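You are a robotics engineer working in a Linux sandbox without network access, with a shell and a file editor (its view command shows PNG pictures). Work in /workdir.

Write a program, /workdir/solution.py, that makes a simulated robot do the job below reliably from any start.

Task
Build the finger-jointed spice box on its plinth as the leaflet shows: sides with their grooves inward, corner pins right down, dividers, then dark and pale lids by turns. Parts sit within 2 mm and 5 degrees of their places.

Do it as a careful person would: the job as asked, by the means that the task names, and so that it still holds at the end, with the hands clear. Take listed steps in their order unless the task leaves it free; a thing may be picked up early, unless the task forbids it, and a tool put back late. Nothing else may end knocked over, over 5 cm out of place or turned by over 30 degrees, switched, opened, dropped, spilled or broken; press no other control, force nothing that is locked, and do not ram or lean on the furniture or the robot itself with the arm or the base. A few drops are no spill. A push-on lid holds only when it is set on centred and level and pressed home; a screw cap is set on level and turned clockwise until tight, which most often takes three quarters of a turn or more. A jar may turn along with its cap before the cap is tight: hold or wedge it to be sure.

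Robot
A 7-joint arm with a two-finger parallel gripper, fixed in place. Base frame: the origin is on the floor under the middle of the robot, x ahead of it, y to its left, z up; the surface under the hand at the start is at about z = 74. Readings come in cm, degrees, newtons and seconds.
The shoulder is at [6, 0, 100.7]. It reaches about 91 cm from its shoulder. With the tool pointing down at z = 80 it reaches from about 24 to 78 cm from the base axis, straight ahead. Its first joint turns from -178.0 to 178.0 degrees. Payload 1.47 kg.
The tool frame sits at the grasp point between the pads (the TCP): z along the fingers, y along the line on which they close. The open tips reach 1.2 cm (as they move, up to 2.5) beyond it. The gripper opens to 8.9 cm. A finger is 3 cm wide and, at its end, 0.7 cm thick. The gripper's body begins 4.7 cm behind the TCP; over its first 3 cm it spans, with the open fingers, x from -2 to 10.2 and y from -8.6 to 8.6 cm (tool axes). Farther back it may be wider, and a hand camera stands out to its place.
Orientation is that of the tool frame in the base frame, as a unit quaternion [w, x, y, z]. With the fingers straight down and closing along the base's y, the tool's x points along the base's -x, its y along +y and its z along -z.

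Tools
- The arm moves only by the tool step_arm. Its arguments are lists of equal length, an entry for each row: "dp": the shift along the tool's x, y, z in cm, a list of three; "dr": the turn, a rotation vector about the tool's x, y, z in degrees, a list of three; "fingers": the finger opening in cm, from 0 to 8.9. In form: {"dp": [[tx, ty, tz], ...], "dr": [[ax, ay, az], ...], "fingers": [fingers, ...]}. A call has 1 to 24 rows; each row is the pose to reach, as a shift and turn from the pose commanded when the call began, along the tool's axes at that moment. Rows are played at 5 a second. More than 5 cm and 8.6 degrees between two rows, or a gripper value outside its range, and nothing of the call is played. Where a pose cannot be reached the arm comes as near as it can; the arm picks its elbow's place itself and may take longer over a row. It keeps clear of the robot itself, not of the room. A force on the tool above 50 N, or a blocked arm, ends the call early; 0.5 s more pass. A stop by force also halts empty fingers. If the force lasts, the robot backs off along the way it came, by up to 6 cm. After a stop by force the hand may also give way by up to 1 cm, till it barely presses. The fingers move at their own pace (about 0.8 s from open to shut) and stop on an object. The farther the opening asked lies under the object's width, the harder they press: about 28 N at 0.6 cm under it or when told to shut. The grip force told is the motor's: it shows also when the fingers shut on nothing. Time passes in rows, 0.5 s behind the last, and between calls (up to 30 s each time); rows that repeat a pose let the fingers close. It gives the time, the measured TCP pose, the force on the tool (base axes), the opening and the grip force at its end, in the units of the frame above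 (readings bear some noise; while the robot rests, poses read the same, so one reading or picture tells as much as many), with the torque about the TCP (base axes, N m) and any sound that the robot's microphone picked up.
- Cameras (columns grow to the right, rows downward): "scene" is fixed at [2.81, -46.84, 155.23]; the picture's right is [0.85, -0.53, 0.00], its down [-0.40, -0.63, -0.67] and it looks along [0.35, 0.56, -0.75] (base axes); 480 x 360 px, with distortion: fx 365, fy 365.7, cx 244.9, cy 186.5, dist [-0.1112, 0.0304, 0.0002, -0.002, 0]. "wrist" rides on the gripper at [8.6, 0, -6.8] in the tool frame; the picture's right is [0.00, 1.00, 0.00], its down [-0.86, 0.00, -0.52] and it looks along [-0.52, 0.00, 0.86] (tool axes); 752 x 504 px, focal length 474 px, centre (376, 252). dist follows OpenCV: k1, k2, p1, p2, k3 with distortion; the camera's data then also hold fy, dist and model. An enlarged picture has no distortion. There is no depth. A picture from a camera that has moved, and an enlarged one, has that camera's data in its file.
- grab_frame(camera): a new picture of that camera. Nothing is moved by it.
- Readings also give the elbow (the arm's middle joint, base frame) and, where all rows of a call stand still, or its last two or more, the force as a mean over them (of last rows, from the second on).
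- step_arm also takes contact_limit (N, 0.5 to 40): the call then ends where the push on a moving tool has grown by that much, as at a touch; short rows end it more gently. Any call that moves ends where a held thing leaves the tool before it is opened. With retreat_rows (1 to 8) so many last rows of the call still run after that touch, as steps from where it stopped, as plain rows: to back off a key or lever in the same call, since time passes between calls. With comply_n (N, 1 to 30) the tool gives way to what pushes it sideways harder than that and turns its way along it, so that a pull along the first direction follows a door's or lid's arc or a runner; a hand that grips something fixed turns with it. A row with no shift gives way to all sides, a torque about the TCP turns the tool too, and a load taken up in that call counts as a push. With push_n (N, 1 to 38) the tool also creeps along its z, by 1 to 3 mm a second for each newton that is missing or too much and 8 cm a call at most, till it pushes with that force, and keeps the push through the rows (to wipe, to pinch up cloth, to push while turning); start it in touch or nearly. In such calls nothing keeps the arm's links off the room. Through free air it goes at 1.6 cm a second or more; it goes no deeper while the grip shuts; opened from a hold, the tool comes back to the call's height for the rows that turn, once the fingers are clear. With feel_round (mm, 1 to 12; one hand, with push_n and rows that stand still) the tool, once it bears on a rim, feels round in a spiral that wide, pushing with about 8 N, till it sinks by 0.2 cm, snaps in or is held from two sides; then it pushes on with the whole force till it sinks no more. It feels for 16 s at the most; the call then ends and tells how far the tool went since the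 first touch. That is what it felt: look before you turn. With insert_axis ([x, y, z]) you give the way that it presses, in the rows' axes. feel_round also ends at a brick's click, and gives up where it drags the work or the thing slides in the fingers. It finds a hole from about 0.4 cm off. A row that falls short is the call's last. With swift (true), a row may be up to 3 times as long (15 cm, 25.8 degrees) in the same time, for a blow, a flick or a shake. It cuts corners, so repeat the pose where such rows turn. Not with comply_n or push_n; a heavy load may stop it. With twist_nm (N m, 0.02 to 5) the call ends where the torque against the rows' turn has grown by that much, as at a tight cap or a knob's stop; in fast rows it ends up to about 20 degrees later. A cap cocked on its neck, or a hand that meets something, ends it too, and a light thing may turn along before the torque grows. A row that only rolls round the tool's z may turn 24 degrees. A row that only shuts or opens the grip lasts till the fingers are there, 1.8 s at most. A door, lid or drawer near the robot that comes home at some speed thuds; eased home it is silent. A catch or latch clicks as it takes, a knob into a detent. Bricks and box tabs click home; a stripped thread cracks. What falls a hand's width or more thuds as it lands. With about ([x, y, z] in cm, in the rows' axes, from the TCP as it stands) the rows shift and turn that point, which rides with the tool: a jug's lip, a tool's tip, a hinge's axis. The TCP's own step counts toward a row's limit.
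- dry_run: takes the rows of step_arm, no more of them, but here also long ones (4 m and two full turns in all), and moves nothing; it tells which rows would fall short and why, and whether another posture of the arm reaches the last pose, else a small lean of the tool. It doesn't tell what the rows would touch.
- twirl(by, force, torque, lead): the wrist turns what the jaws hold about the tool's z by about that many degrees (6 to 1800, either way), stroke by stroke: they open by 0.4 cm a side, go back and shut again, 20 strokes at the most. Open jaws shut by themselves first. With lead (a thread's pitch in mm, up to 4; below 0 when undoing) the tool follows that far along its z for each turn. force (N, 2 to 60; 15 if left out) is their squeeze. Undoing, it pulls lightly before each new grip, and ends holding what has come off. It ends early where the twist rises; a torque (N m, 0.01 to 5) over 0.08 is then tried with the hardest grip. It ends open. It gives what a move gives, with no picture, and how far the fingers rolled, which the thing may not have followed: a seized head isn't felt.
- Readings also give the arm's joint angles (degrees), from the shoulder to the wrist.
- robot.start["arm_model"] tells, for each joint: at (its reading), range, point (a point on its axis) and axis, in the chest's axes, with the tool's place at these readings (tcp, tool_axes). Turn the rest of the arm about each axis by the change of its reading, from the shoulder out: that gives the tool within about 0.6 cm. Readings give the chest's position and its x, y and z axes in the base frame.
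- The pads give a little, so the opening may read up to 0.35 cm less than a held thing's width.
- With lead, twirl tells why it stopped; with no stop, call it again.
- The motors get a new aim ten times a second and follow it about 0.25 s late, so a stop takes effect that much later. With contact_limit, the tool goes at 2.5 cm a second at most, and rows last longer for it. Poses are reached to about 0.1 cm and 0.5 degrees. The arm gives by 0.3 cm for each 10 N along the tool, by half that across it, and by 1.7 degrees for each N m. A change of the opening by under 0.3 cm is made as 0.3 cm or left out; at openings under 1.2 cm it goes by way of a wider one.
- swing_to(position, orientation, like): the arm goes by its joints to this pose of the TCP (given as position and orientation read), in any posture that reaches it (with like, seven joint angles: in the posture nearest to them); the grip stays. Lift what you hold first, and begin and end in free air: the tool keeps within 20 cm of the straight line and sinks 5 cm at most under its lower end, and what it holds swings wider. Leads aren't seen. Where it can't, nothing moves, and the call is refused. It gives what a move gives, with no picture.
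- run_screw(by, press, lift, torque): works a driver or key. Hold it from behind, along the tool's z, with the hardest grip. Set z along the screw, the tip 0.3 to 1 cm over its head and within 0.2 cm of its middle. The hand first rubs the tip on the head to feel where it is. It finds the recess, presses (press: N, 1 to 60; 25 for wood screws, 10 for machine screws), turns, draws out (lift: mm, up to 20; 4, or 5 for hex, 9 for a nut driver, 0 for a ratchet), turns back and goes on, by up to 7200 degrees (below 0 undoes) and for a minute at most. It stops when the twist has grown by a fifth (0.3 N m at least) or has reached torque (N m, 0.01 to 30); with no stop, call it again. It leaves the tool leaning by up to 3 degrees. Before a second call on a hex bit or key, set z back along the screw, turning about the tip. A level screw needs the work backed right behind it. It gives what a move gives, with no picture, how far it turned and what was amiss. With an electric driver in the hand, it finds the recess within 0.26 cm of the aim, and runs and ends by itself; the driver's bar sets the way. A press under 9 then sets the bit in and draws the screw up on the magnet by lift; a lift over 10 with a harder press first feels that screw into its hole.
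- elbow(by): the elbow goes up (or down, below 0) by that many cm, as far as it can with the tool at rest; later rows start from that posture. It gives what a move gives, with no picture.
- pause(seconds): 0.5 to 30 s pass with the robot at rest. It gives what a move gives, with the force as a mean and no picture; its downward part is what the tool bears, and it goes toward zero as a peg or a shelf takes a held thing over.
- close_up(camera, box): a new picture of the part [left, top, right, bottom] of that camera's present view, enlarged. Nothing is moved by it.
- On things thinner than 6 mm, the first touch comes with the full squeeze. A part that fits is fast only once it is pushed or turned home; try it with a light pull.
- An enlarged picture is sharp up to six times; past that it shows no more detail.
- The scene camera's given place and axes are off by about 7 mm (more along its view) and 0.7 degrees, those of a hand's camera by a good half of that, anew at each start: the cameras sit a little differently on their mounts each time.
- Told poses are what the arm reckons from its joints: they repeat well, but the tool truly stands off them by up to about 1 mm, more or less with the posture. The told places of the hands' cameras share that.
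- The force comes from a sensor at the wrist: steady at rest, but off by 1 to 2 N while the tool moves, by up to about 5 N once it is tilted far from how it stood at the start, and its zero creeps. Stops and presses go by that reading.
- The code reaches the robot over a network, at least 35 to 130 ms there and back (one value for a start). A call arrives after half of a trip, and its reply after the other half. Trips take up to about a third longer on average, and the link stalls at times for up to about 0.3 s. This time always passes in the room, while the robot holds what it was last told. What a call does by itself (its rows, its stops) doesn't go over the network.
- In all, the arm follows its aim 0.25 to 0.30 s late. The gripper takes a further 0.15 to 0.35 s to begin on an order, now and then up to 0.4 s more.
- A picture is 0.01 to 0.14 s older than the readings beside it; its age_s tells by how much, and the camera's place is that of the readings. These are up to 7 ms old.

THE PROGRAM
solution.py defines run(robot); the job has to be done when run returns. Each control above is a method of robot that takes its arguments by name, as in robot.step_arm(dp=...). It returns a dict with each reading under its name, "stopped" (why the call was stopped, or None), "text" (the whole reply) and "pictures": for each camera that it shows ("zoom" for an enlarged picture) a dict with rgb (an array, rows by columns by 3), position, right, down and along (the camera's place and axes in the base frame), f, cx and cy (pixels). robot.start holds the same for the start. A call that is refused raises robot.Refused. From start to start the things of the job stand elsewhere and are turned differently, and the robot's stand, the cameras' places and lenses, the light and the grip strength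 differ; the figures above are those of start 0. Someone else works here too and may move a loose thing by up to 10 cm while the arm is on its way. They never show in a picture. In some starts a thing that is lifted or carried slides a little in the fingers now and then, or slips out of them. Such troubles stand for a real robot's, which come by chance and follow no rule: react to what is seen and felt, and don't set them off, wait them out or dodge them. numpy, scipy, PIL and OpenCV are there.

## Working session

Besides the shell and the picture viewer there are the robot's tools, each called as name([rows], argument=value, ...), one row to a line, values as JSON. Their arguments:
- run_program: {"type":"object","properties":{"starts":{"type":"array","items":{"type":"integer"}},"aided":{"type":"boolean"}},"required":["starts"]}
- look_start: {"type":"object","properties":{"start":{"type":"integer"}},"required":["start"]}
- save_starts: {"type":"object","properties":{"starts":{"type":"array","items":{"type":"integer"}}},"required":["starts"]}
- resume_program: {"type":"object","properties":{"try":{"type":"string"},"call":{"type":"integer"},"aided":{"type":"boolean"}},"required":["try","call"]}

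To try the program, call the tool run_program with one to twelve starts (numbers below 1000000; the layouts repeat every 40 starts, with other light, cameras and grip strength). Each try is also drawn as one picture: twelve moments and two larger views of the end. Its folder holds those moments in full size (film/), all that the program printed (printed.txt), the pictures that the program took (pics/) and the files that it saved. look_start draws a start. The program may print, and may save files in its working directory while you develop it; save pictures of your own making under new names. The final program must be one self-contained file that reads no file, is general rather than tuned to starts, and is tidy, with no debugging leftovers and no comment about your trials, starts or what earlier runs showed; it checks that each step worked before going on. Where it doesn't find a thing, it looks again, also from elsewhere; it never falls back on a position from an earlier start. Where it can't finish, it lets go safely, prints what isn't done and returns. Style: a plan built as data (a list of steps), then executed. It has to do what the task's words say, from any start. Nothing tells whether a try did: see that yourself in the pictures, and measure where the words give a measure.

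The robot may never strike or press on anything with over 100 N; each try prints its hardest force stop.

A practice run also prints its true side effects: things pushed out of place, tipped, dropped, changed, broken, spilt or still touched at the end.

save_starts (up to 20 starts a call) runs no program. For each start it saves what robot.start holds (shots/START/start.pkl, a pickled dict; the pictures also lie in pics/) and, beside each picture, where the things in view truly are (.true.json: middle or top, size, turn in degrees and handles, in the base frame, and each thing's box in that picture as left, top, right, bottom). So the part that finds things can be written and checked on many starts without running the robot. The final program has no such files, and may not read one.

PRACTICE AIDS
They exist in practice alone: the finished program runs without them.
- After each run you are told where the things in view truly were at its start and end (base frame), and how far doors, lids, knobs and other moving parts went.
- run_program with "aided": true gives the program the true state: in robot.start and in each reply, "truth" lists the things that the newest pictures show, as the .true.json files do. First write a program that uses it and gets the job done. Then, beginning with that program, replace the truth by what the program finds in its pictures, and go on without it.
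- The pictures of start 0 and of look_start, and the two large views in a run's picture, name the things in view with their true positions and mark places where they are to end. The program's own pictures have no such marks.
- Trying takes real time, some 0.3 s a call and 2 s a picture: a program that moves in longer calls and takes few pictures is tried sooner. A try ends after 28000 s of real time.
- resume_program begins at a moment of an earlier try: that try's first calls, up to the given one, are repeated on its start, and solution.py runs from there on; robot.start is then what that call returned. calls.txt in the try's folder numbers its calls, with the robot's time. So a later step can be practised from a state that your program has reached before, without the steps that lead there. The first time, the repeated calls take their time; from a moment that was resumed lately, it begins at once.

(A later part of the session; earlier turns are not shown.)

View /workdir/pics/a.png

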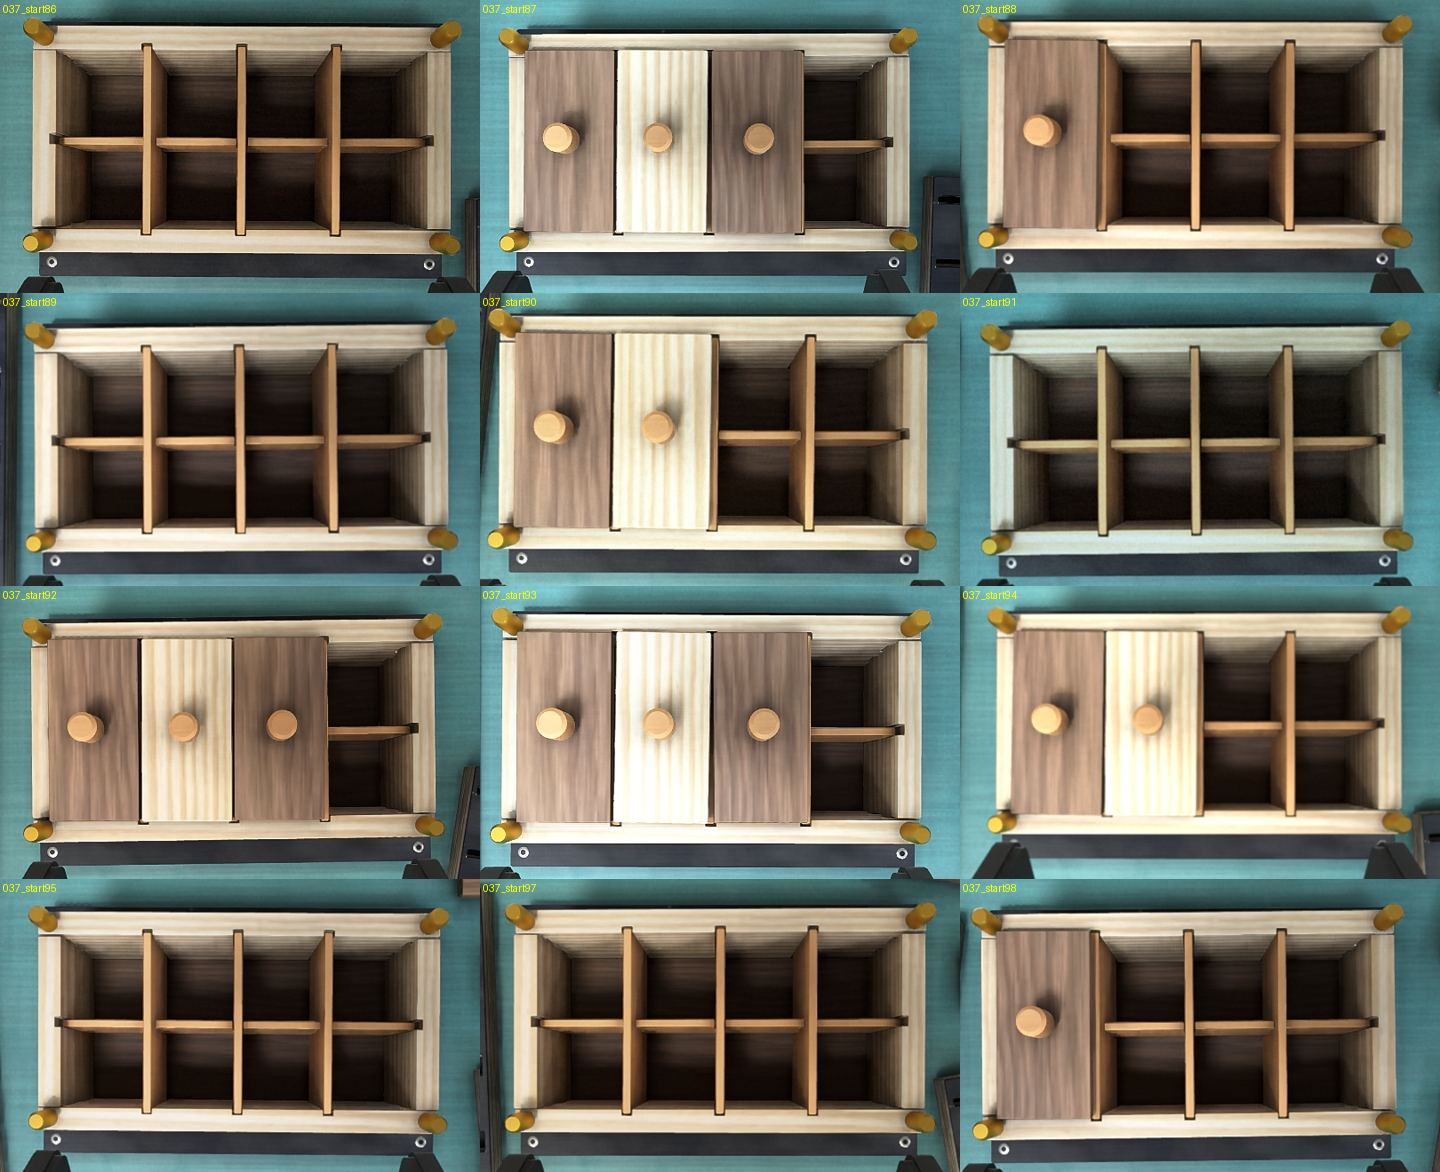

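run_program(starts=[99,100,102,103,105,106,107,108,109,111,112,113])

```text
start 99: the program ran to its end; ended at 9412 s after 3410 calls; force stops 0; side effects: spice long0 on the floor; picture: runs/038_start99/film.png
truly, at the start (base frame, cm): long finger-jointed side middle [43.2, 37.6, 77.4], turned 82.0 degrees; short finger-jointed side middle [31.9, 39.1, 77.4], turned 82.0 degrees; long finger-jointed side middle [48.9, 36.8, 77.4], turned 82.0 degrees; short finger-jointed side middle [37.6, 38.4, 77.4], turned 82.0 degrees; long divider middle [54.3, 36.1, 76.7], turned -98.0 degrees; cross divider middle [32.3, -18.1, 77.1], turned -94.0 degrees; cross divider middle [37.1, -18.4, 77.1], turned -94.0 degrees; cross divider middle [41.9, -18.8, 77.1], turned -94.0 degrees; brass corner pin middle [34.9, -30.2, 78.8], turned -96.0 degrees; brass corner pin middle [39.7, -30.7, 78.8], turned -96.0 degrees; brass corner pin middle [34.4, -34.9, 78.8], turned -96.0 degrees; brass corner pin middle [39.1, -35.5, 78.8], turned -96.0 degrees; walnut bay lid middle [63.6, -20.5, 75.6], turned -63.0 degrees; pine bay lid middle [51.2, -18.9, 75.6], turned -94.0 degrees; walnut bay lid middle [50.9, -32.5, 75.6], turned -88.0 degrees; pine bay lid middle [73.5, -34.0, 75.6], turned 77.0 degrees
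truly, at the end (base frame, cm): short finger-jointed side middle [31.9, 39.1, 77.4], turned 82.0 degrees; long finger-jointed side middle [52.7, 5.2, 79.3], turned 90.0 degrees; short finger-jointed side middle [36.9, 33.4, 77.4], turned 82.0 degrees; long divider middle [54.3, 36.1, 76.7], turned -98.0 degrees; cross divider middle [32.3, -18.1, 77.1], turned -94.0 degrees; cross divider middle [37.1, -18.4, 77.1], turned -94.0 degrees; cross divider middle [41.9, -18.8, 77.1], turned -94.0 degrees; brass corner pin middle [34.9, -30.2, 78.8], turned -96.0 degrees; brass corner pin middle [39.7, -30.7, 78.8], turned -96.0 degrees; brass corner pin middle [34.4, -34.9, 78.8], turned -96.0 degrees; brass corner pin middle [39.1, -35.5, 78.8], turned -96.0 degrees; walnut bay lid middle [63.6, -20.5, 75.6], turned -63.0 degrees; pine bay lid middle [51.2, -18.9, 75.6], turned -94.0 degrees; walnut bay lid middle [50.9, -32.5, 75.6], turned -88.0 degrees; pine bay lid middle [73.5, -34.0, 75.6], turned 77.0 degrees; green tool setter middle [49.8, 75.3, 75.6], turned -90.0 degrees
far long side: stopped in row 6: the held thing left the tool; the commanded pose is now the measured one
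near long side: the long side does not go into its stand
near long side: no long side is to be seen
near long side: no long side is to be seen
near long side: no long side is to be seen
near long side: no long side is to be seen
near long side: no long side is to be seen
near long side: no long side is to be seen
near long side: no long side is to be seen
near long side: no long side is to be seen
near long side: no long side is to be seen
near long side: no long side is to be seen
near long side: given up
not done: near long side, left short side, right short side, corner pin 1, corner pin 2, corner pin 3, corner pin 4, long divider, cross divider 1, cross divider 2, cross divider 3, dark lid on bay 1, pale lid on bay 2, dark lid on bay 3, pale lid on bay 4

start 100: the program ran to its end; ended at 1182 s after 653 calls; force stops 0; side effects: none; picture: runs/038_start100/film.png
truly, at the start (base frame, cm): long finger-jointed side middle [39.5, 47.4, 77.4], turned 91.0 degrees; short finger-jointed side middle [28.1, 47.2, 77.4], turned 91.0 degrees; long finger-jointed side middle [45.2, 47.5, 77.4], turned 91.0 degrees; short finger-jointed side middle [33.8, 47.3, 77.4], turned 91.0 degrees; long divider middle [50.7, 47.7, 76.7], turned -89.0 degrees; cross divider middle [27.2, -11.5, 77.1], turned -84.0 degrees; cross divider middle [32.0, -11.0, 77.1], turned -84.0 degrees; cross divider middle [36.8, -10.5, 77.1], turned -84.0 degrees; brass corner pin middle [33.7, -24.4, 78.8], turned -81.0 degrees; brass corner pin middle [38.5, -23.6, 78.8], turned -81.0 degrees; brass corner pin middle [34.5, -29.1, 78.8], turned -81.0 degrees; brass corner pin middle [39.2, -28.4, 78.8], turned -81.0 degrees; walnut bay lid middle [54.8, -11.3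, 75.6], turned -82.0 degrees; pine bay lid middle [46.2, -7.3, 75.6], turned -97.0 degrees; walnut bay lid middle [46.5, -26.0, 75.6], turned -93.0 degrees; pine bay lid middle [66.9, -19.2, 75.6], turned 143.0 degrees
truly, at the end (base frame, cm): long finger-jointed side middle [47.7, 15.3, 79.3], turned 90.0 degrees; short finger-jointed side middle [41.7, 26.7, 79.3], turned 180.0 degrees; long finger-jointed side middle [35.8, 15.3, 79.3], turned -90.0 degrees; short finger-jointed side middle [41.8, 3.8, 79.3], turned 0.0 degrees; cross divider middle [41.7, 15.3, 79.5], turned 0.0 degrees; cross divider middle [41.7, 20.8, 79.5], turned 0.0 degrees; cross divider middle [41.8, 9.8, 79.5], turned 0.0 degrees; brass corner pin middle [35.9, 3.8, 79.6], turned -55.0 degrees; brass corner pin middle [35.8, 26.8, 79.6], turned -24.0 degrees; brass corner pin middle [47.7, 3.9, 79.6], turned -19.0 degrees; brass corner pin middle [47.6, 26.7, 79.6], turned -24.0 degrees; walnut bay lid middle [41.8, 12.6, 83.3], turned 0.0 degrees; pine bay lid middle [41.8, 18.0, 83.3], turned 0.0 degrees; walnut bay lid middle [41.7, 23.6, 83.3], turned 0.0 degrees; pine bay lid middle [41.8, 7.0, 83.3], turned 179.0 degrees; walnut plinth middle [41.8, 15.3, 75.8], turned -90.0 degrees
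far long side: stopped in row 12: the held thing left the tool; the commanded pose is now the measured one
pale lid on bay 2: stopped in row 4: the held thing left the tool; the commanded pose is now the measured one
the box is built

start 102: the program ran to its end; ended at 1644 s after 835 calls; force stops 0; side effects: none; picture: runs/038_start102/film.png
truly, at the start (base frame, cm): long finger-jointed side middle [48.3, 55.5, 77.4], turned 89.0 degrees; short finger-jointed side middle [36.9, 55.7, 77.4], turned 89.0 degrees; long finger-jointed side middle [54.0, 55.4, 77.4], turned 89.0 degrees; short finger-jointed side middle [42.6, 55.6, 77.4], turned 89.0 degrees; long divider middle [59.5, 55.3, 76.7], turned -91.0 degrees; cross divider middle [38.4, 2.3, 77.1], turned -93.0 degrees; cross divider middle [43.2, 2.1, 77.1], turned -93.0 degrees; cross divider middle [48.0, 1.9, 77.1], turned -93.0 degrees; brass corner pin middle [34.9, -14.2, 78.8], turned -89.0 degrees; brass corner pin middle [39.7, -14.1, 78.8], turned -89.0 degrees; brass corner pin middle [35.0, -19.0, 78.8], turned -89.0 degrees; brass corner pin middle [39.8, -18.9, 78.8], turned -89.0 degrees; walnut bay lid middle [73.4, 5.7, 75.6], turned -169.0 degrees; pine bay lid middle [59.8, 0.9, 75.6], turned -80.0 degrees; walnut bay lid middle [48.1, -12.2, 75.6], turned -61.0 degrees; pine bay lid middle [79.7, -17.9, 75.6], turned -32.0 degrees
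truly, at the end (base frame, cm): long finger-jointed side middle [57.7, 25.3, 79.3], turned 90.0 degrees; short finger-jointed side middle [51.7, 36.8, 79.3], turned 180.0 degrees; long finger-jointed side middle [45.8, 25.3, 79.3], turned -90.0 degrees; short finger-jointed side middle [51.7, 13.8, 79.3], turned 0.0 degrees; cross divider middle [51.6, 19.9, 79.6], turned -180.0 degrees; cross divider middle [51.7, 30.8, 79.5], turned 0.0 degrees; cross divider middle [51.7, 25.3, 79.5], turned 0.0 degrees; brass corner pin middle [45.8, 13.8, 79.6], turned -28.0 degrees; brass corner pin middle [57.7, 13.8, 79.6], turned -57.0 degrees; brass corner pin middle [57.6, 36.8, 79.6], turned -29.0 degrees; brass corner pin middle [45.8, 36.8, 79.6], turned -27.0 degrees; walnut bay lid middle [51.8, 22.6, 83.3], turned -179.0 degrees; pine bay lid middle [51.8, 28.1, 83.3], turned 0.0 degrees; walnut bay lid middle [51.7, 33.6, 83.3], turned 0.0 degrees; pine bay lid middle [51.8, 17.0, 83.3], turned 0.0 degrees; walnut plinth middle [51.8, 25.3, 75.8], turned -90.0 degrees
cross divider 1: stopped in row 5: the held thing left the tool; the commanded pose is now the measured one
pale lid on bay 2: the pale lid is not where it was seen
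the box is built

start 103: the program ran to its end; ended at 1858 s after 762 calls; force stops 0; side effects: none; picture: runs/038_start103/film.png
truly, at the start (base frame, cm): long finger-jointed side middle [41.9, 37.9, 77.4], turned 95.0 degrees; short finger-jointed side middle [30.5, 36.8, 77.4], turned 95.0 degrees; long finger-jointed side middle [47.5, 38.4, 77.4], turned 95.0 degrees; short finger-jointed side middle [36.2, 37.4, 77.4], turned 95.0 degrees; long divider middle [53.0, 39.0, 76.7], turned -85.0 degrees; cross divider middle [25.3, -20.8, 77.1], turned -76.0 degrees; cross divider middle [30.0, -19.6, 77.1], turned -76.0 degrees; cross divider middle [34.6, -18.5, 77.1], turned -76.0 degrees; walnut bay lid middle [54.7, -18.4, 75.6], turned -80.0 degrees; pine bay lid middle [45.9, -18.5, 75.6], turned -85.0 degrees; walnut bay lid middle [44.0, -34.7, 75.6], turned -91.0 degrees; pine bay lid middle [60.3, -37.0, 75.6], turned 113.0 degrees; walnut plinth middle [41.8, 5.3, 75.8], turned -90.0 degrees; leaflet middle [71.5, -2.7, 87.3], turned -95.0 degrees; slotted board middle [41.7, 37.9, 74.9], turned -85.0 degrees
truly, at the end (base frame, cm): long finger-jointed side middle [47.8, 5.2, 79.3], turned 90.0 degrees; short finger-jointed side middle [41.9, -6.3, 79.3], turned 0.0 degrees; long finger-jointed side middle [35.9, 5.2, 79.3], turned -90.0 degrees; short finger-jointed side middle [41.9, 16.7, 79.3], turned -180.0 degrees; long divider middle [53.0, 39.0, 76.7], turned -85.0 degrees; cross divider middle [25.3, -20.8, 77.1], turned -76.0 degrees; cross divider middle [30.0, -19.6, 77.1], turned -76.0 degrees; cross divider middle [34.6, -18.5, 77.1], turned -76.0 degrees; brass corner pin middle [47.7, 16.7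, 79.6], turned -12.0 degrees; brass corner pin middle [36.0, -6.2, 79.7], turned -40.0 degrees; brass corner pin middle [35.9, 16.7, 79.6], turned -11.0 degrees; brass corner pin middle [41.5, 11.7, 77.3], turned -3.0 degrees; walnut bay lid middle [54.7, -18.4, 75.6], turned -80.0 degrees; pine bay lid middle [45.9, -18.5, 75.6], turned -85.0 degrees; walnut bay lid middle [44.0, -34.7, 75.6], turned -91.0 degrees; pine bay lid middle [60.3, -37.0, 75.6], turned 113.0 degrees
corner pin 2: stopped in row 15: the held thing left the tool; the commanded pose is now the measured one
corner pin 4: the pin cannot be taken as it lies
corner pin 4: the pin cannot be taken as it lies
corner pin 4: the pin cannot be taken as it lies
corner pin 4: the pin cannot be taken as it lies
corner pin 4: the pin cannot be taken as it lies
corner pin 4: the pin cannot be taken as it lies
corner pin 4: the pin cannot be taken as it lies
corner pin 4: the pin cannot be taken as it lies
corner pin 4: the pin cannot be taken as it lies
corner pin 4: the pin cannot be taken as it lies
corner pin 4: the pin cannot be taken as it lies
corner pin 4: the pin cannot be taken as it lies
corner pin 4: given up
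not done: corner pin 4, long divider, cross divider 1, cross divider 2, cross divider 3, dark lid on bay 1, pale lid on bay 2, dark lid on bay 3, pale lid on bay 4

start 105: the program ran to its end; ended at 999 s after 582 calls; force stops 0; side effects: none; picture: runs/038_start105/film.png
truly, at the start (base frame, cm): long finger-jointed side middle [46.9, 36.7, 77.4], turned 80.0 degrees; short finger-jointed side middle [35.7, 38.8, 77.4], turned 80.0 degrees; long finger-jointed side middle [52.5, 35.7, 77.4], turned 80.0 degrees; short finger-jointed side middle [41.3, 37.7, 77.4], turned 80.0 degrees; long divider middle [57.9, 34.7, 76.7], turned -100.0 degrees; cross divider middle [32.9, -18.5, 77.1], turned -92.0 degrees; cross divider middle [37.7, -18.7, 77.1], turned -92.0 degrees; cross divider middle [42.5, -19.0, 77.1], turned -92.0 degrees; brass corner pin middle [31.6, -33.2, 78.8], turned -80.0 degrees; brass corner pin middle [36.4, -32.4, 78.8], turned -80.0 degrees; brass corner pin middle [32.5, -38.0, 78.8], turned -80.0 degrees; brass corner pin middle [37.2, -37.1, 78.8], turned -80.0 degrees; walnut bay lid middle [59.4, -17.0, 75.6], turned -81.0 degrees; pine bay lid middle [50.1, -20.4, 75.6], turned -93.0 degrees; walnut bay lid middle [47.6, -35.6, 75.6], turned -114.0 degrees; pine bay lid middle [62.0, -35.7, 75.6], turned 12.0 degrees
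truly, at the end (base frame, cm): long finger-jointed side middle [52.8, 5.3, 79.3], turned 90.0 degrees; short finger-jointed side middle [46.8, -6.2, 79.3], turned 0.0 degrees; long finger-jointed side middle [40.9, 5.3, 79.3], turned -90.0 degrees; short finger-jointed side middle [46.8, 16.7, 79.3], turned -180.0 degrees; cross divider middle [46.8, 5.3, 79.5], turned 0.0 degrees; cross divider middle [46.8, 10.8, 79.5], turned 0.0 degrees; cross divider middle [46.7, -0.2, 79.5], turned 0.0 degrees; brass corner pin middle [52.7, 16.7, 79.6], turned 11.0 degrees; brass corner pin middle [52.8, -6.1, 79.7], turned -19.0 degrees; brass corner pin middle [40.9, 16.7, 79.6], turned 11.0 degrees; brass corner pin middle [40.9, -6.1, 79.6], turned -19.0 degrees; walnut bay lid middle [46.8, 13.5, 83.3], turned 0.0 degrees; pine bay lid middle [46.8, -3.0, 83.3], turned -1.0 degrees; walnut bay lid middle [46.8, 2.6, 83.3], turned 0.0 degrees; pine bay lid middle [46.8, 8.0, 83.3], turned 0.0 degrees; walnut plinth middle [46.8, 5.3, 75.8], turned -90.0 degrees
the box is built

start 106: the program ran to its end; ended at 976 s after 564 calls; force stops 0; side effects: none; picture: runs/038_start106/film.png
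truly, at the start (base frame, cm): long finger-jointed side middle [42.6, 41.1, 77.4], turned 87.0 degrees; short finger-jointed side middle [31.2, 41.6, 77.4], turned 87.0 degrees; long finger-jointed side middle [48.3, 40.8, 77.4], turned 87.0 degrees; short finger-jointed side middle [36.9, 41.3, 77.4], turned 87.0 degrees; long divider middle [53.7, 40.5, 76.7], turned -93.0 degrees; cross divider middle [24.9, -14.6, 77.1], turned -91.0 degrees; cross divider middle [29.7, -14.7, 77.1], turned -91.0 degrees; cross divider middle [34.5, -14.8, 77.1], turned -91.0 degrees; brass corner pin middle [25.1, -28.3, 78.8], turned -100.0 degrees; brass corner pin middle [29.9, -29.2, 78.8], turned -100.0 degrees; brass corner pin middle [24.3, -33.1, 78.8], turned -100.0 degrees; brass corner pin middle [29.0, -33.9, 78.8], turned -100.0 degrees; walnut bay lid middle [61.8, -20.0, 75.6], turned 46.0 degrees; pine bay lid middle [46.8, -14.5, 75.6], turned -123.0 degrees; walnut bay lid middle [39.9, -32.1, 75.6], turned -135.0 degrees; pine bay lid middle [53.6, -33.3, 75.6], turned -140.0 degrees
truly, at the end (base frame, cm): long finger-jointed side middle [47.7, 10.2, 79.3], turned 90.0 degrees; short finger-jointed side middle [41.7, -1.2, 79.3], turned 0.0 degrees; long finger-jointed side middle [35.8, 10.2, 79.3], turned -90.0 degrees; short finger-jointed side middle [41.8, 21.7, 79.3], turned -180.0 degrees; cross divider middle [41.7, 10.3, 79.5], turned 0.0 degrees; cross divider middle [41.7, 15.7, 79.5], turned 0.0 degrees; cross divider middle [41.7, 4.7, 79.5], turned 0.0 degrees; brass corner pin middle [47.7, 21.7, 79.6], turned -4.0 degrees; brass corner pin middle [47.7, -1.2, 79.7], turned -36.0 degrees; brass corner pin middle [35.9, 21.7, 79.6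], turned -6.0 degrees; brass corner pin middle [35.8, -1.2, 79.6], turned -36.0 degrees; walnut bay lid middle [41.8, 7.5, 83.3], turned 0.0 degrees; pine bay lid middle [41.8, 13.0, 83.3], turned 0.0 degrees; walnut bay lid middle [41.7, 18.5, 83.3], turned 0.0 degrees; pine bay lid middle [41.7, 1.9, 83.3], turned -180.0 degrees; walnut plinth middle [41.8, 10.3, 75.8], turned -90.0 degrees
the box is built

start 107: the program ran to its end; ended at 996 s after 573 calls; force stops 0; side effects: none; picture: runs/038_start107/film.png
truly, at the start (base frame, cm): long finger-jointed side middle [45.6, 53.2, 77.4], turned 91.0 degrees; short finger-jointed side middle [34.2, 53.0, 77.4], turned 91.0 degrees; long finger-jointed side middle [51.3, 53.3, 77.4], turned 91.0 degrees; short finger-jointed side middle [39.9, 53.1, 77.4], turned 91.0 degrees; long divider middle [56.8, 53.3, 76.7], turned -89.0 degrees; cross divider middle [35.0, -3.6, 77.1], turned -93.0 degrees; cross divider middle [39.8, -3.9, 77.1], turned -93.0 degrees; cross divider middle [44.6, -4.1, 77.1], turned -93.0 degrees; brass corner pin middle [43.9, -16.0, 78.8], turned -102.0 degrees; brass corner pin middle [48.6, -16.9, 78.8], turned -102.0 degrees; brass corner pin middle [43.0, -20.7, 78.8], turned -102.0 degrees; brass corner pin middle [47.7, -21.6, 78.8], turned -102.0 degrees; walnut bay lid middle [64.1, -5.0, 75.6], turned -90.0 degrees; pine bay lid middle [52.8, -3.4, 75.6], turned -76.0 degrees; walnut bay lid middle [58.8, -21.4, 75.6], turned -83.0 degrees; pine bay lid middle [84.0, -12.9, 75.6], turned -129.0 degrees
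truly, at the end (base frame, cm): long finger-jointed side middle [57.8, 20.2, 79.3], turned 90.0 degrees; short finger-jointed side middle [51.8, 31.7, 79.3], turned -180.0 degrees; long finger-jointed side middle [45.9, 20.2, 79.3], turned -90.0 degrees; short finger-jointed side middle [51.9, 8.8, 79.3], turned 0.0 degrees; cross divider middle [51.8, 20.3, 79.6], turned 0.0 degrees; cross divider middle [51.8, 25.7, 79.5], turned 0.0 degrees; brass corner pin middle [46.0, 8.8, 79.7], turned -78.0 degrees; brass corner pin middle [57.8, 8.8, 79.7], turned -77.0 degrees; brass corner pin middle [45.9, 31.7, 79.6], turned -47.0 degrees; brass corner pin middle [57.7, 31.7, 79.6], turned -46.0 degrees; walnut bay lid middle [51.8, 17.5, 83.3], turned 0.0 degrees; pine bay lid middle [51.8, 23.0, 83.3], turned 0.0 degrees; walnut bay lid middle [51.8, 28.5, 83.3], turned 1.0 degrees; pine bay lid middle [51.8, 12.1, 83.3], turned 180.0 degrees; walnut plinth middle [51.8, 20.3, 75.8], turned -90.0 degrees; small slotted board middle [39.7, -3.8, 74.9], turned -93.0 degrees
the box is built

start 108: the program ran to its end; ended at 980 s after 578 calls; force stops 0; side effects: none; picture: runs/038_start108/film.png
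truly, at the start (base frame, cm): long finger-jointed side middle [53.0, 51.6, 77.4], turned 96.0 degrees; short finger-jointed side middle [41.6, 50.4, 77.4], turned 96.0 degrees; long finger-jointed side middle [58.6, 52.2, 77.4], turned 96.0 degrees; short finger-jointed side middle [47.3, 51.0, 77.4], turned 96.0 degrees; long divider middle [64.1, 52.8, 76.7], turned -84.0 degrees; cross divider middle [41.5, -7.5, 77.1], turned -68.0 degrees; cross divider middle [46.0, -5.7, 77.1], turned -68.0 degrees; cross divider middle [50.4, -3.9, 77.1], turned -68.0 degrees; brass corner pin middle [41.9, -18.1, 78.8], turned -105.0 degrees; brass corner pin middle [46.5, -19.4, 78.8], turned -105.0 degrees; brass corner pin middle [40.7, -22.8, 78.8], turned -105.0 degrees; brass corner pin middle [45.3, -24.0, 78.8], turned -105.0 degrees; walnut bay lid middle [76.0, -6.1, 75.6], turned -127.0 degrees; pine bay lid middle [62.9, -8.6, 75.6], turned -73.0 degrees; walnut bay lid middle [61.2, -19.9, 75.6], turned 9.0 degrees; pine bay lid middle [78.1, -17.8, 75.6], turned 11.0 degrees
truly, at the end (base frame, cm): long finger-jointed side middle [62.7, 20.3, 79.3], turned 90.0 degrees; short finger-jointed side middle [56.8, 8.8, 79.3], turned 0.0 degrees; long finger-jointed side middle [50.9, 20.3, 79.3], turned -90.0 degrees; short finger-jointed side middle [56.8, 31.8, 79.3], turned -180.0 degrees; cross divider middle [56.8, 20.3, 79.5], turned 0.0 degrees; cross divider middle [56.8, 25.8, 79.6], turned 0.0 degrees; cross divider middle [56.8, 14.8, 79.6], turned 0.0 degrees; brass corner pin middle [62.7, 31.8, 79.6], turned -48.0 degrees; brass corner pin middle [62.7, 8.8, 79.6], turned -78.0 degrees; brass corner pin middle [50.9, 8.8, 79.6], turned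 -77.0 degrees; brass corner pin middle [50.9, 31.7, 79.6], turned -47.0 degrees; walnut bay lid middle [56.9, 17.5, 83.3], turned -180.0 degrees; pine bay lid middle [56.7, 23.1, 83.3], turned 0.0 degrees; walnut bay lid middle [56.8, 28.6, 83.3], turned 1.0 degrees; pine bay lid middle [56.8, 12.0, 83.3], turned 0.0 degrees; walnut plinth middle [56.8, 20.3, 75.8], turned -90.0 degrees
the box is built

start 109: the program ran to its end; ended at 1573 s after 879 calls; force stops 0; side effects: none; picture: runs/038_start109/film.png
truly, at the start (base frame, cm): long finger-jointed side middle [6.6, 59.8, 77.4], turned 141.0 degrees; short finger-jointed side middle [-0.6, 51.0, 77.4], turned 141.0 degrees; long finger-jointed side middle [10.2, 64.3, 77.4], turned 141.0 degrees; short finger-jointed side middle [3.0, 55.4, 77.4], turned 141.0 degrees; long divider middle [13.6, 68.6, 76.7], turned -39.0 degrees; cross divider middle [40.5, 9.2, 77.1], turned -46.0 degrees; cross divider middle [44.0, 12.5, 77.1], turned -46.0 degrees; cross divider middle [47.4, 15.9, 77.1], turned -46.0 degrees; brass corner pin middle [48.0, 0.1, 78.8], turned -33.0 degrees; brass corner pin middle [50.6, 4.1, 78.8], turned -33.0 degrees; brass corner pin middle [52.0, -2.5, 78.8], turned -33.0 degrees; brass corner pin middle [54.6, 1.5, 78.8], turned -33.0 degrees; walnut bay lid middle [71.1, 34.9, 75.6], turned -126.0 degrees; pine bay lid middle [55.5, 26.8, 75.6], turned -20.0 degrees; walnut bay lid middle [65.6, 16.3, 75.6], turned -37.0 degrees; pine bay lid middle [80.6, 23.3, 75.6], turned -39.0 degrees
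truly, at the end (base frame, cm): long finger-jointed side middle [37.1, 44.6, 79.3], turned 135.0 degrees; short finger-jointed side middle [41.0, 32.2, 79.3], turned 45.0 degrees; long finger-jointed side middle [28.6, 36.2, 79.3], turned -45.0 degrees; short finger-jointed side middle [24.8, 48.5, 79.3], turned -135.0 degrees; cross divider middle [32.8, 40.4, 79.6], turned -135.0 degrees; cross divider middle [36.7, 36.5, 79.5], turned 45.0 degrees; brass corner pin middle [20.6, 44.3, 79.7], turned 40.0 degrees; brass corner pin middle [45.1, 36.4, 79.6], turned 11.0 degrees; brass corner pin middle [36.7, 28.1, 79.7], turned 11.0 degrees; brass corner pin middle [29.0, 52.7, 79.7], turned 39.0 degrees; walnut bay lid middle [34.8, 38.4, 83.3], turned -135.0 degrees; pine bay lid middle [31.0, 42.4, 83.3], turned 45.0 degrees; walnut bay lid middle [27.1, 46.3, 83.3], turned 45.0 degrees; pine bay lid middle [38.7, 34.5, 83.3], turned 44.0 degrees; walnut plinth middle [32.9, 40.3, 75.8], turned -45.0 degrees; small slotted board middle [44.0, 12.6, 74.9], turned -47.0 degrees
cross divider 1: the cross divider does not go in
pale lid on bay 2: stopped in row 7: the held thing left the tool; the commanded pose is now the measured one
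the box is built

start 111: the program ran to its end; ended at 1005 s after 573 calls; force stops 0; side effects: none; picture: runs/038_start111/film.png
truly, at the start (base frame, cm): long finger-jointed side middle [44.6, 30.3, 77.4], turned 88.0 degrees; short finger-jointed side middle [33.2, 30.7, 77.4], turned 88.0 degrees; long finger-jointed side middle [50.3, 30.1, 77.4], turned 88.0 degrees; short finger-jointed side middle [38.9, 30.5, 77.4], turned 88.0 degrees; long divider middle [55.8, 29.9, 76.7], turned -92.0 degrees; cross divider middle [33.4, -25.0, 77.1], turned -87.0 degrees; cross divider middle [38.2, -24.8, 77.1], turned -87.0 degrees; cross divider middle [43.0, -24.6, 77.1], turned -87.0 degrees; brass corner pin middle [33.4, -39.7, 78.8], turned -90.0 degrees; brass corner pin middle [38.2, -39.7, 78.8], turned -90.0 degrees; brass corner pin middle [33.4, -44.5, 78.8], turned -90.0 degrees; brass corner pin middle [38.2, -44.5, 78.8], turned -90.0 degrees; walnut bay lid middle [64.3, -23.8, 75.6], turned -106.0 degrees; pine bay lid middle [49.8, -22.2, 75.6], turned -90.0 degrees; walnut bay lid middle [52.7, -38.6, 75.6], turned -139.0 degrees; pine bay lid middle [73.7, -34.1, 75.6], turned -88.0 degrees
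truly, at the end (base frame, cm): long finger-jointed side middle [52.8, 0.3, 79.3], turned 90.0 degrees; short finger-jointed side middle [46.9, -11.2, 79.3], turned 0.0 degrees; long finger-jointed side middle [40.9, 0.3, 79.3], turned -90.0 degrees; short finger-jointed side middle [46.8, 11.8, 79.3], turned 180.0 degrees; cross divider middle [46.8, 0.3, 79.5], turned 0.0 degrees; cross divider middle [46.8, 5.8, 79.6], turned 0.0 degrees; brass corner pin middle [52.7, 11.8, 79.7], turned -33.0 degrees; brass corner pin middle [52.8, -11.1, 79.6], turned -32.0 degrees; brass corner pin middle [40.9, 11.8, 79.6], turned -2.0 degrees; brass corner pin middle [41.0, -11.1, 79.6], turned -63.0 degrees; walnut bay lid middle [46.8, 8.6, 83.3], turned 0.0 degrees; pine bay lid middle [46.8, 3.1, 83.3], turned 0.0 degrees; walnut bay lid middle [46.8, -2.5, 83.3], turned 180.0 degrees; pine bay lid middle [46.8, -8.0, 83.3], turned 0.0 degrees; walnut plinth middle [46.8, 0.3, 75.8], turned -90.0 degrees; small slotted board middle [38.0, -24.8, 74.9], turned -87.0 degrees
the box is built

start 112: the program ran to its end; ended at 1028 s after 582 calls; force stops 0; side effects: none; picture: runs/038_start112/film.png
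truly, at the start (base frame, cm): long finger-jointed side middle [48.8, 49.0, 77.4], turned 92.0 degrees; short finger-jointed side middle [37.4, 48.6, 77.4], turned 92.0 degrees; long finger-jointed side middle [54.5, 49.3, 77.4], turned 92.0 degrees; short finger-jointed side middle [43.1, 48.8, 77.4], turned 92.0 degrees; long divider middle [60.0, 49.5, 76.7], turned -88.0 degrees; cross divider middle [34.3, -7.5, 77.1], turned -92.0 degrees; cross divider middle [39.1, -7.7, 77.1], turned -92.0 degrees; cross divider middle [43.9, -7.9, 77.1], turned -92.0 degrees; brass corner pin middle [40.4, -22.9, 78.8], turned -108.0 degrees; brass corner pin middle [44.9, -24.4, 78.8], turned -108.0 degrees; brass corner pin middle [38.9, -27.5, 78.8], turned -108.0 degrees; brass corner pin middle [43.5, -29.0, 78.8], turned -108.0 degrees; walnut bay lid middle [63.8, -13.5, 75.6], turned -109.0 degrees; pine bay lid middle [52.2, -12.7, 75.6], turned 113.0 degrees; walnut bay lid middle [54.1, -27.5, 75.6], turned -122.0 degrees; pine bay lid middle [71.4, -29.5, 75.6], turned -106.0 degrees
truly, at the end (base frame, cm): long finger-jointed side middle [57.7, 15.3, 79.3], turned 90.0 degrees; short finger-jointed side middle [51.8, 3.8, 79.3], turned 0.0 degrees; long finger-jointed side middle [45.9, 15.3, 79.3], turned -90.0 degrees; short finger-jointed side middle [51.8, 26.7, 79.3], turned -180.0 degrees; cross divider middle [51.8, 15.3, 79.6], turned 0.0 degrees; cross divider middle [51.8, 9.8, 79.5], turned 0.0 degrees; brass corner pin middle [57.7, 26.7, 79.6], turned -48.0 degrees; brass corner pin middle [45.9, 26.7, 79.6], turned -48.0 degrees; brass corner pin middle [57.7, 3.8, 79.6], turned -78.0 degrees; brass corner pin middle [45.9, 3.8, 79.6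], turned -79.0 degrees; walnut bay lid middle [51.8, 12.5, 83.3], turned -1.0 degrees; pine bay lid middle [51.8, 18.0, 83.3], turned 179.0 degrees; walnut bay lid middle [51.7, 23.5, 83.3], turned 0.0 degrees; pine bay lid middle [51.8, 7.0, 83.3], turned -1.0 degrees; walnut plinth middle [51.8, 15.3, 75.8], turned -90.0 degrees; small slotted board middle [38.8, -7.6, 74.9], turned -92.0 degrees
the box is built

start 113: the program ran to its end; ended at 1000 s after 571 calls; force stops 0; side effects: none; picture: runs/038_start113/film.png
truly, at the start (base frame, cm): long finger-jointed side middle [49.3, 47.4, 77.4], turned 82.0 degrees; short finger-jointed side middle [38.0, 48.9, 77.4], turned 82.0 degrees; long finger-jointed side middle [55.0, 46.7, 77.4], turned 82.0 degrees; short finger-jointed side middle [43.7, 48.2, 77.4], turned 82.0 degrees; long divider middle [60.4, 45.9, 76.7], turned -98.0 degrees; cross divider middle [35.3, -9.5, 77.1], turned -88.0 degrees; cross divider middle [40.1, -9.3, 77.1], turned -88.0 degrees; cross divider middle [44.9, -9.2, 77.1], turned -88.0 degrees; brass corner pin middle [39.3, -21.8, 78.8], turned -91.0 degrees; brass corner pin middle [44.1, -21.9, 78.8], turned -91.0 degrees; brass corner pin middle [39.2, -26.6, 78.8], turned -91.0 degrees; brass corner pin middle [44.0, -26.7, 78.8], turned -91.0 degrees; walnut bay lid middle [71.3, -14.4, 75.6], turned -2.0 degrees; pine bay lid middle [59.5, -10.5, 75.6], turned -108.0 degrees; walnut bay lid middle [54.6, -25.4, 75.6], turned -104.0 degrees; pine bay lid middle [67.2, -25.1, 75.6], turned 10.0 degrees
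truly, at the end (base frame, cm): long finger-jointed side middle [57.7, 15.2, 79.3], turned 90.0 degrees; short finger-jointed side middle [51.8, 26.7, 79.3], turned 180.0 degrees; long finger-jointed side middle [45.8, 15.3, 79.3], turned -90.0 degrees; short finger-jointed side middle [51.7, 3.8, 79.3], turned 0.0 degrees; cross divider middle [51.8, 15.2, 79.5], turned 0.0 degrees; cross divider middle [51.8, 20.8, 79.5], turned -1.0 degrees; cross divider middle [51.7, 9.8, 79.5], turned 0.0 degrees; brass corner pin middle [57.7, 26.7, 79.6], turned -29.0 degrees; brass corner pin middle [45.9, 26.7, 79.6], turned -28.0 degrees; brass corner pin middle [57.7, 3.8, 79.7], turned -58.0 degrees; brass corner pin middle [45.9, 3.9, 79.6], turned -58.0 degrees; walnut bay lid middle [51.7, 12.5, 83.3], turned 180.0 degrees; pine bay lid middle [51.7, 7.0, 83.3], turned -1.0 degrees; walnut bay lid middle [51.7, 23.5, 83.3], turned 0.0 degrees; pine bay lid middle [51.8, 18.0, 83.3], turned 0.0 degrees; walnut plinth middle [51.8, 15.3, 75.8], turned -90.0 degrees
the box is built
```

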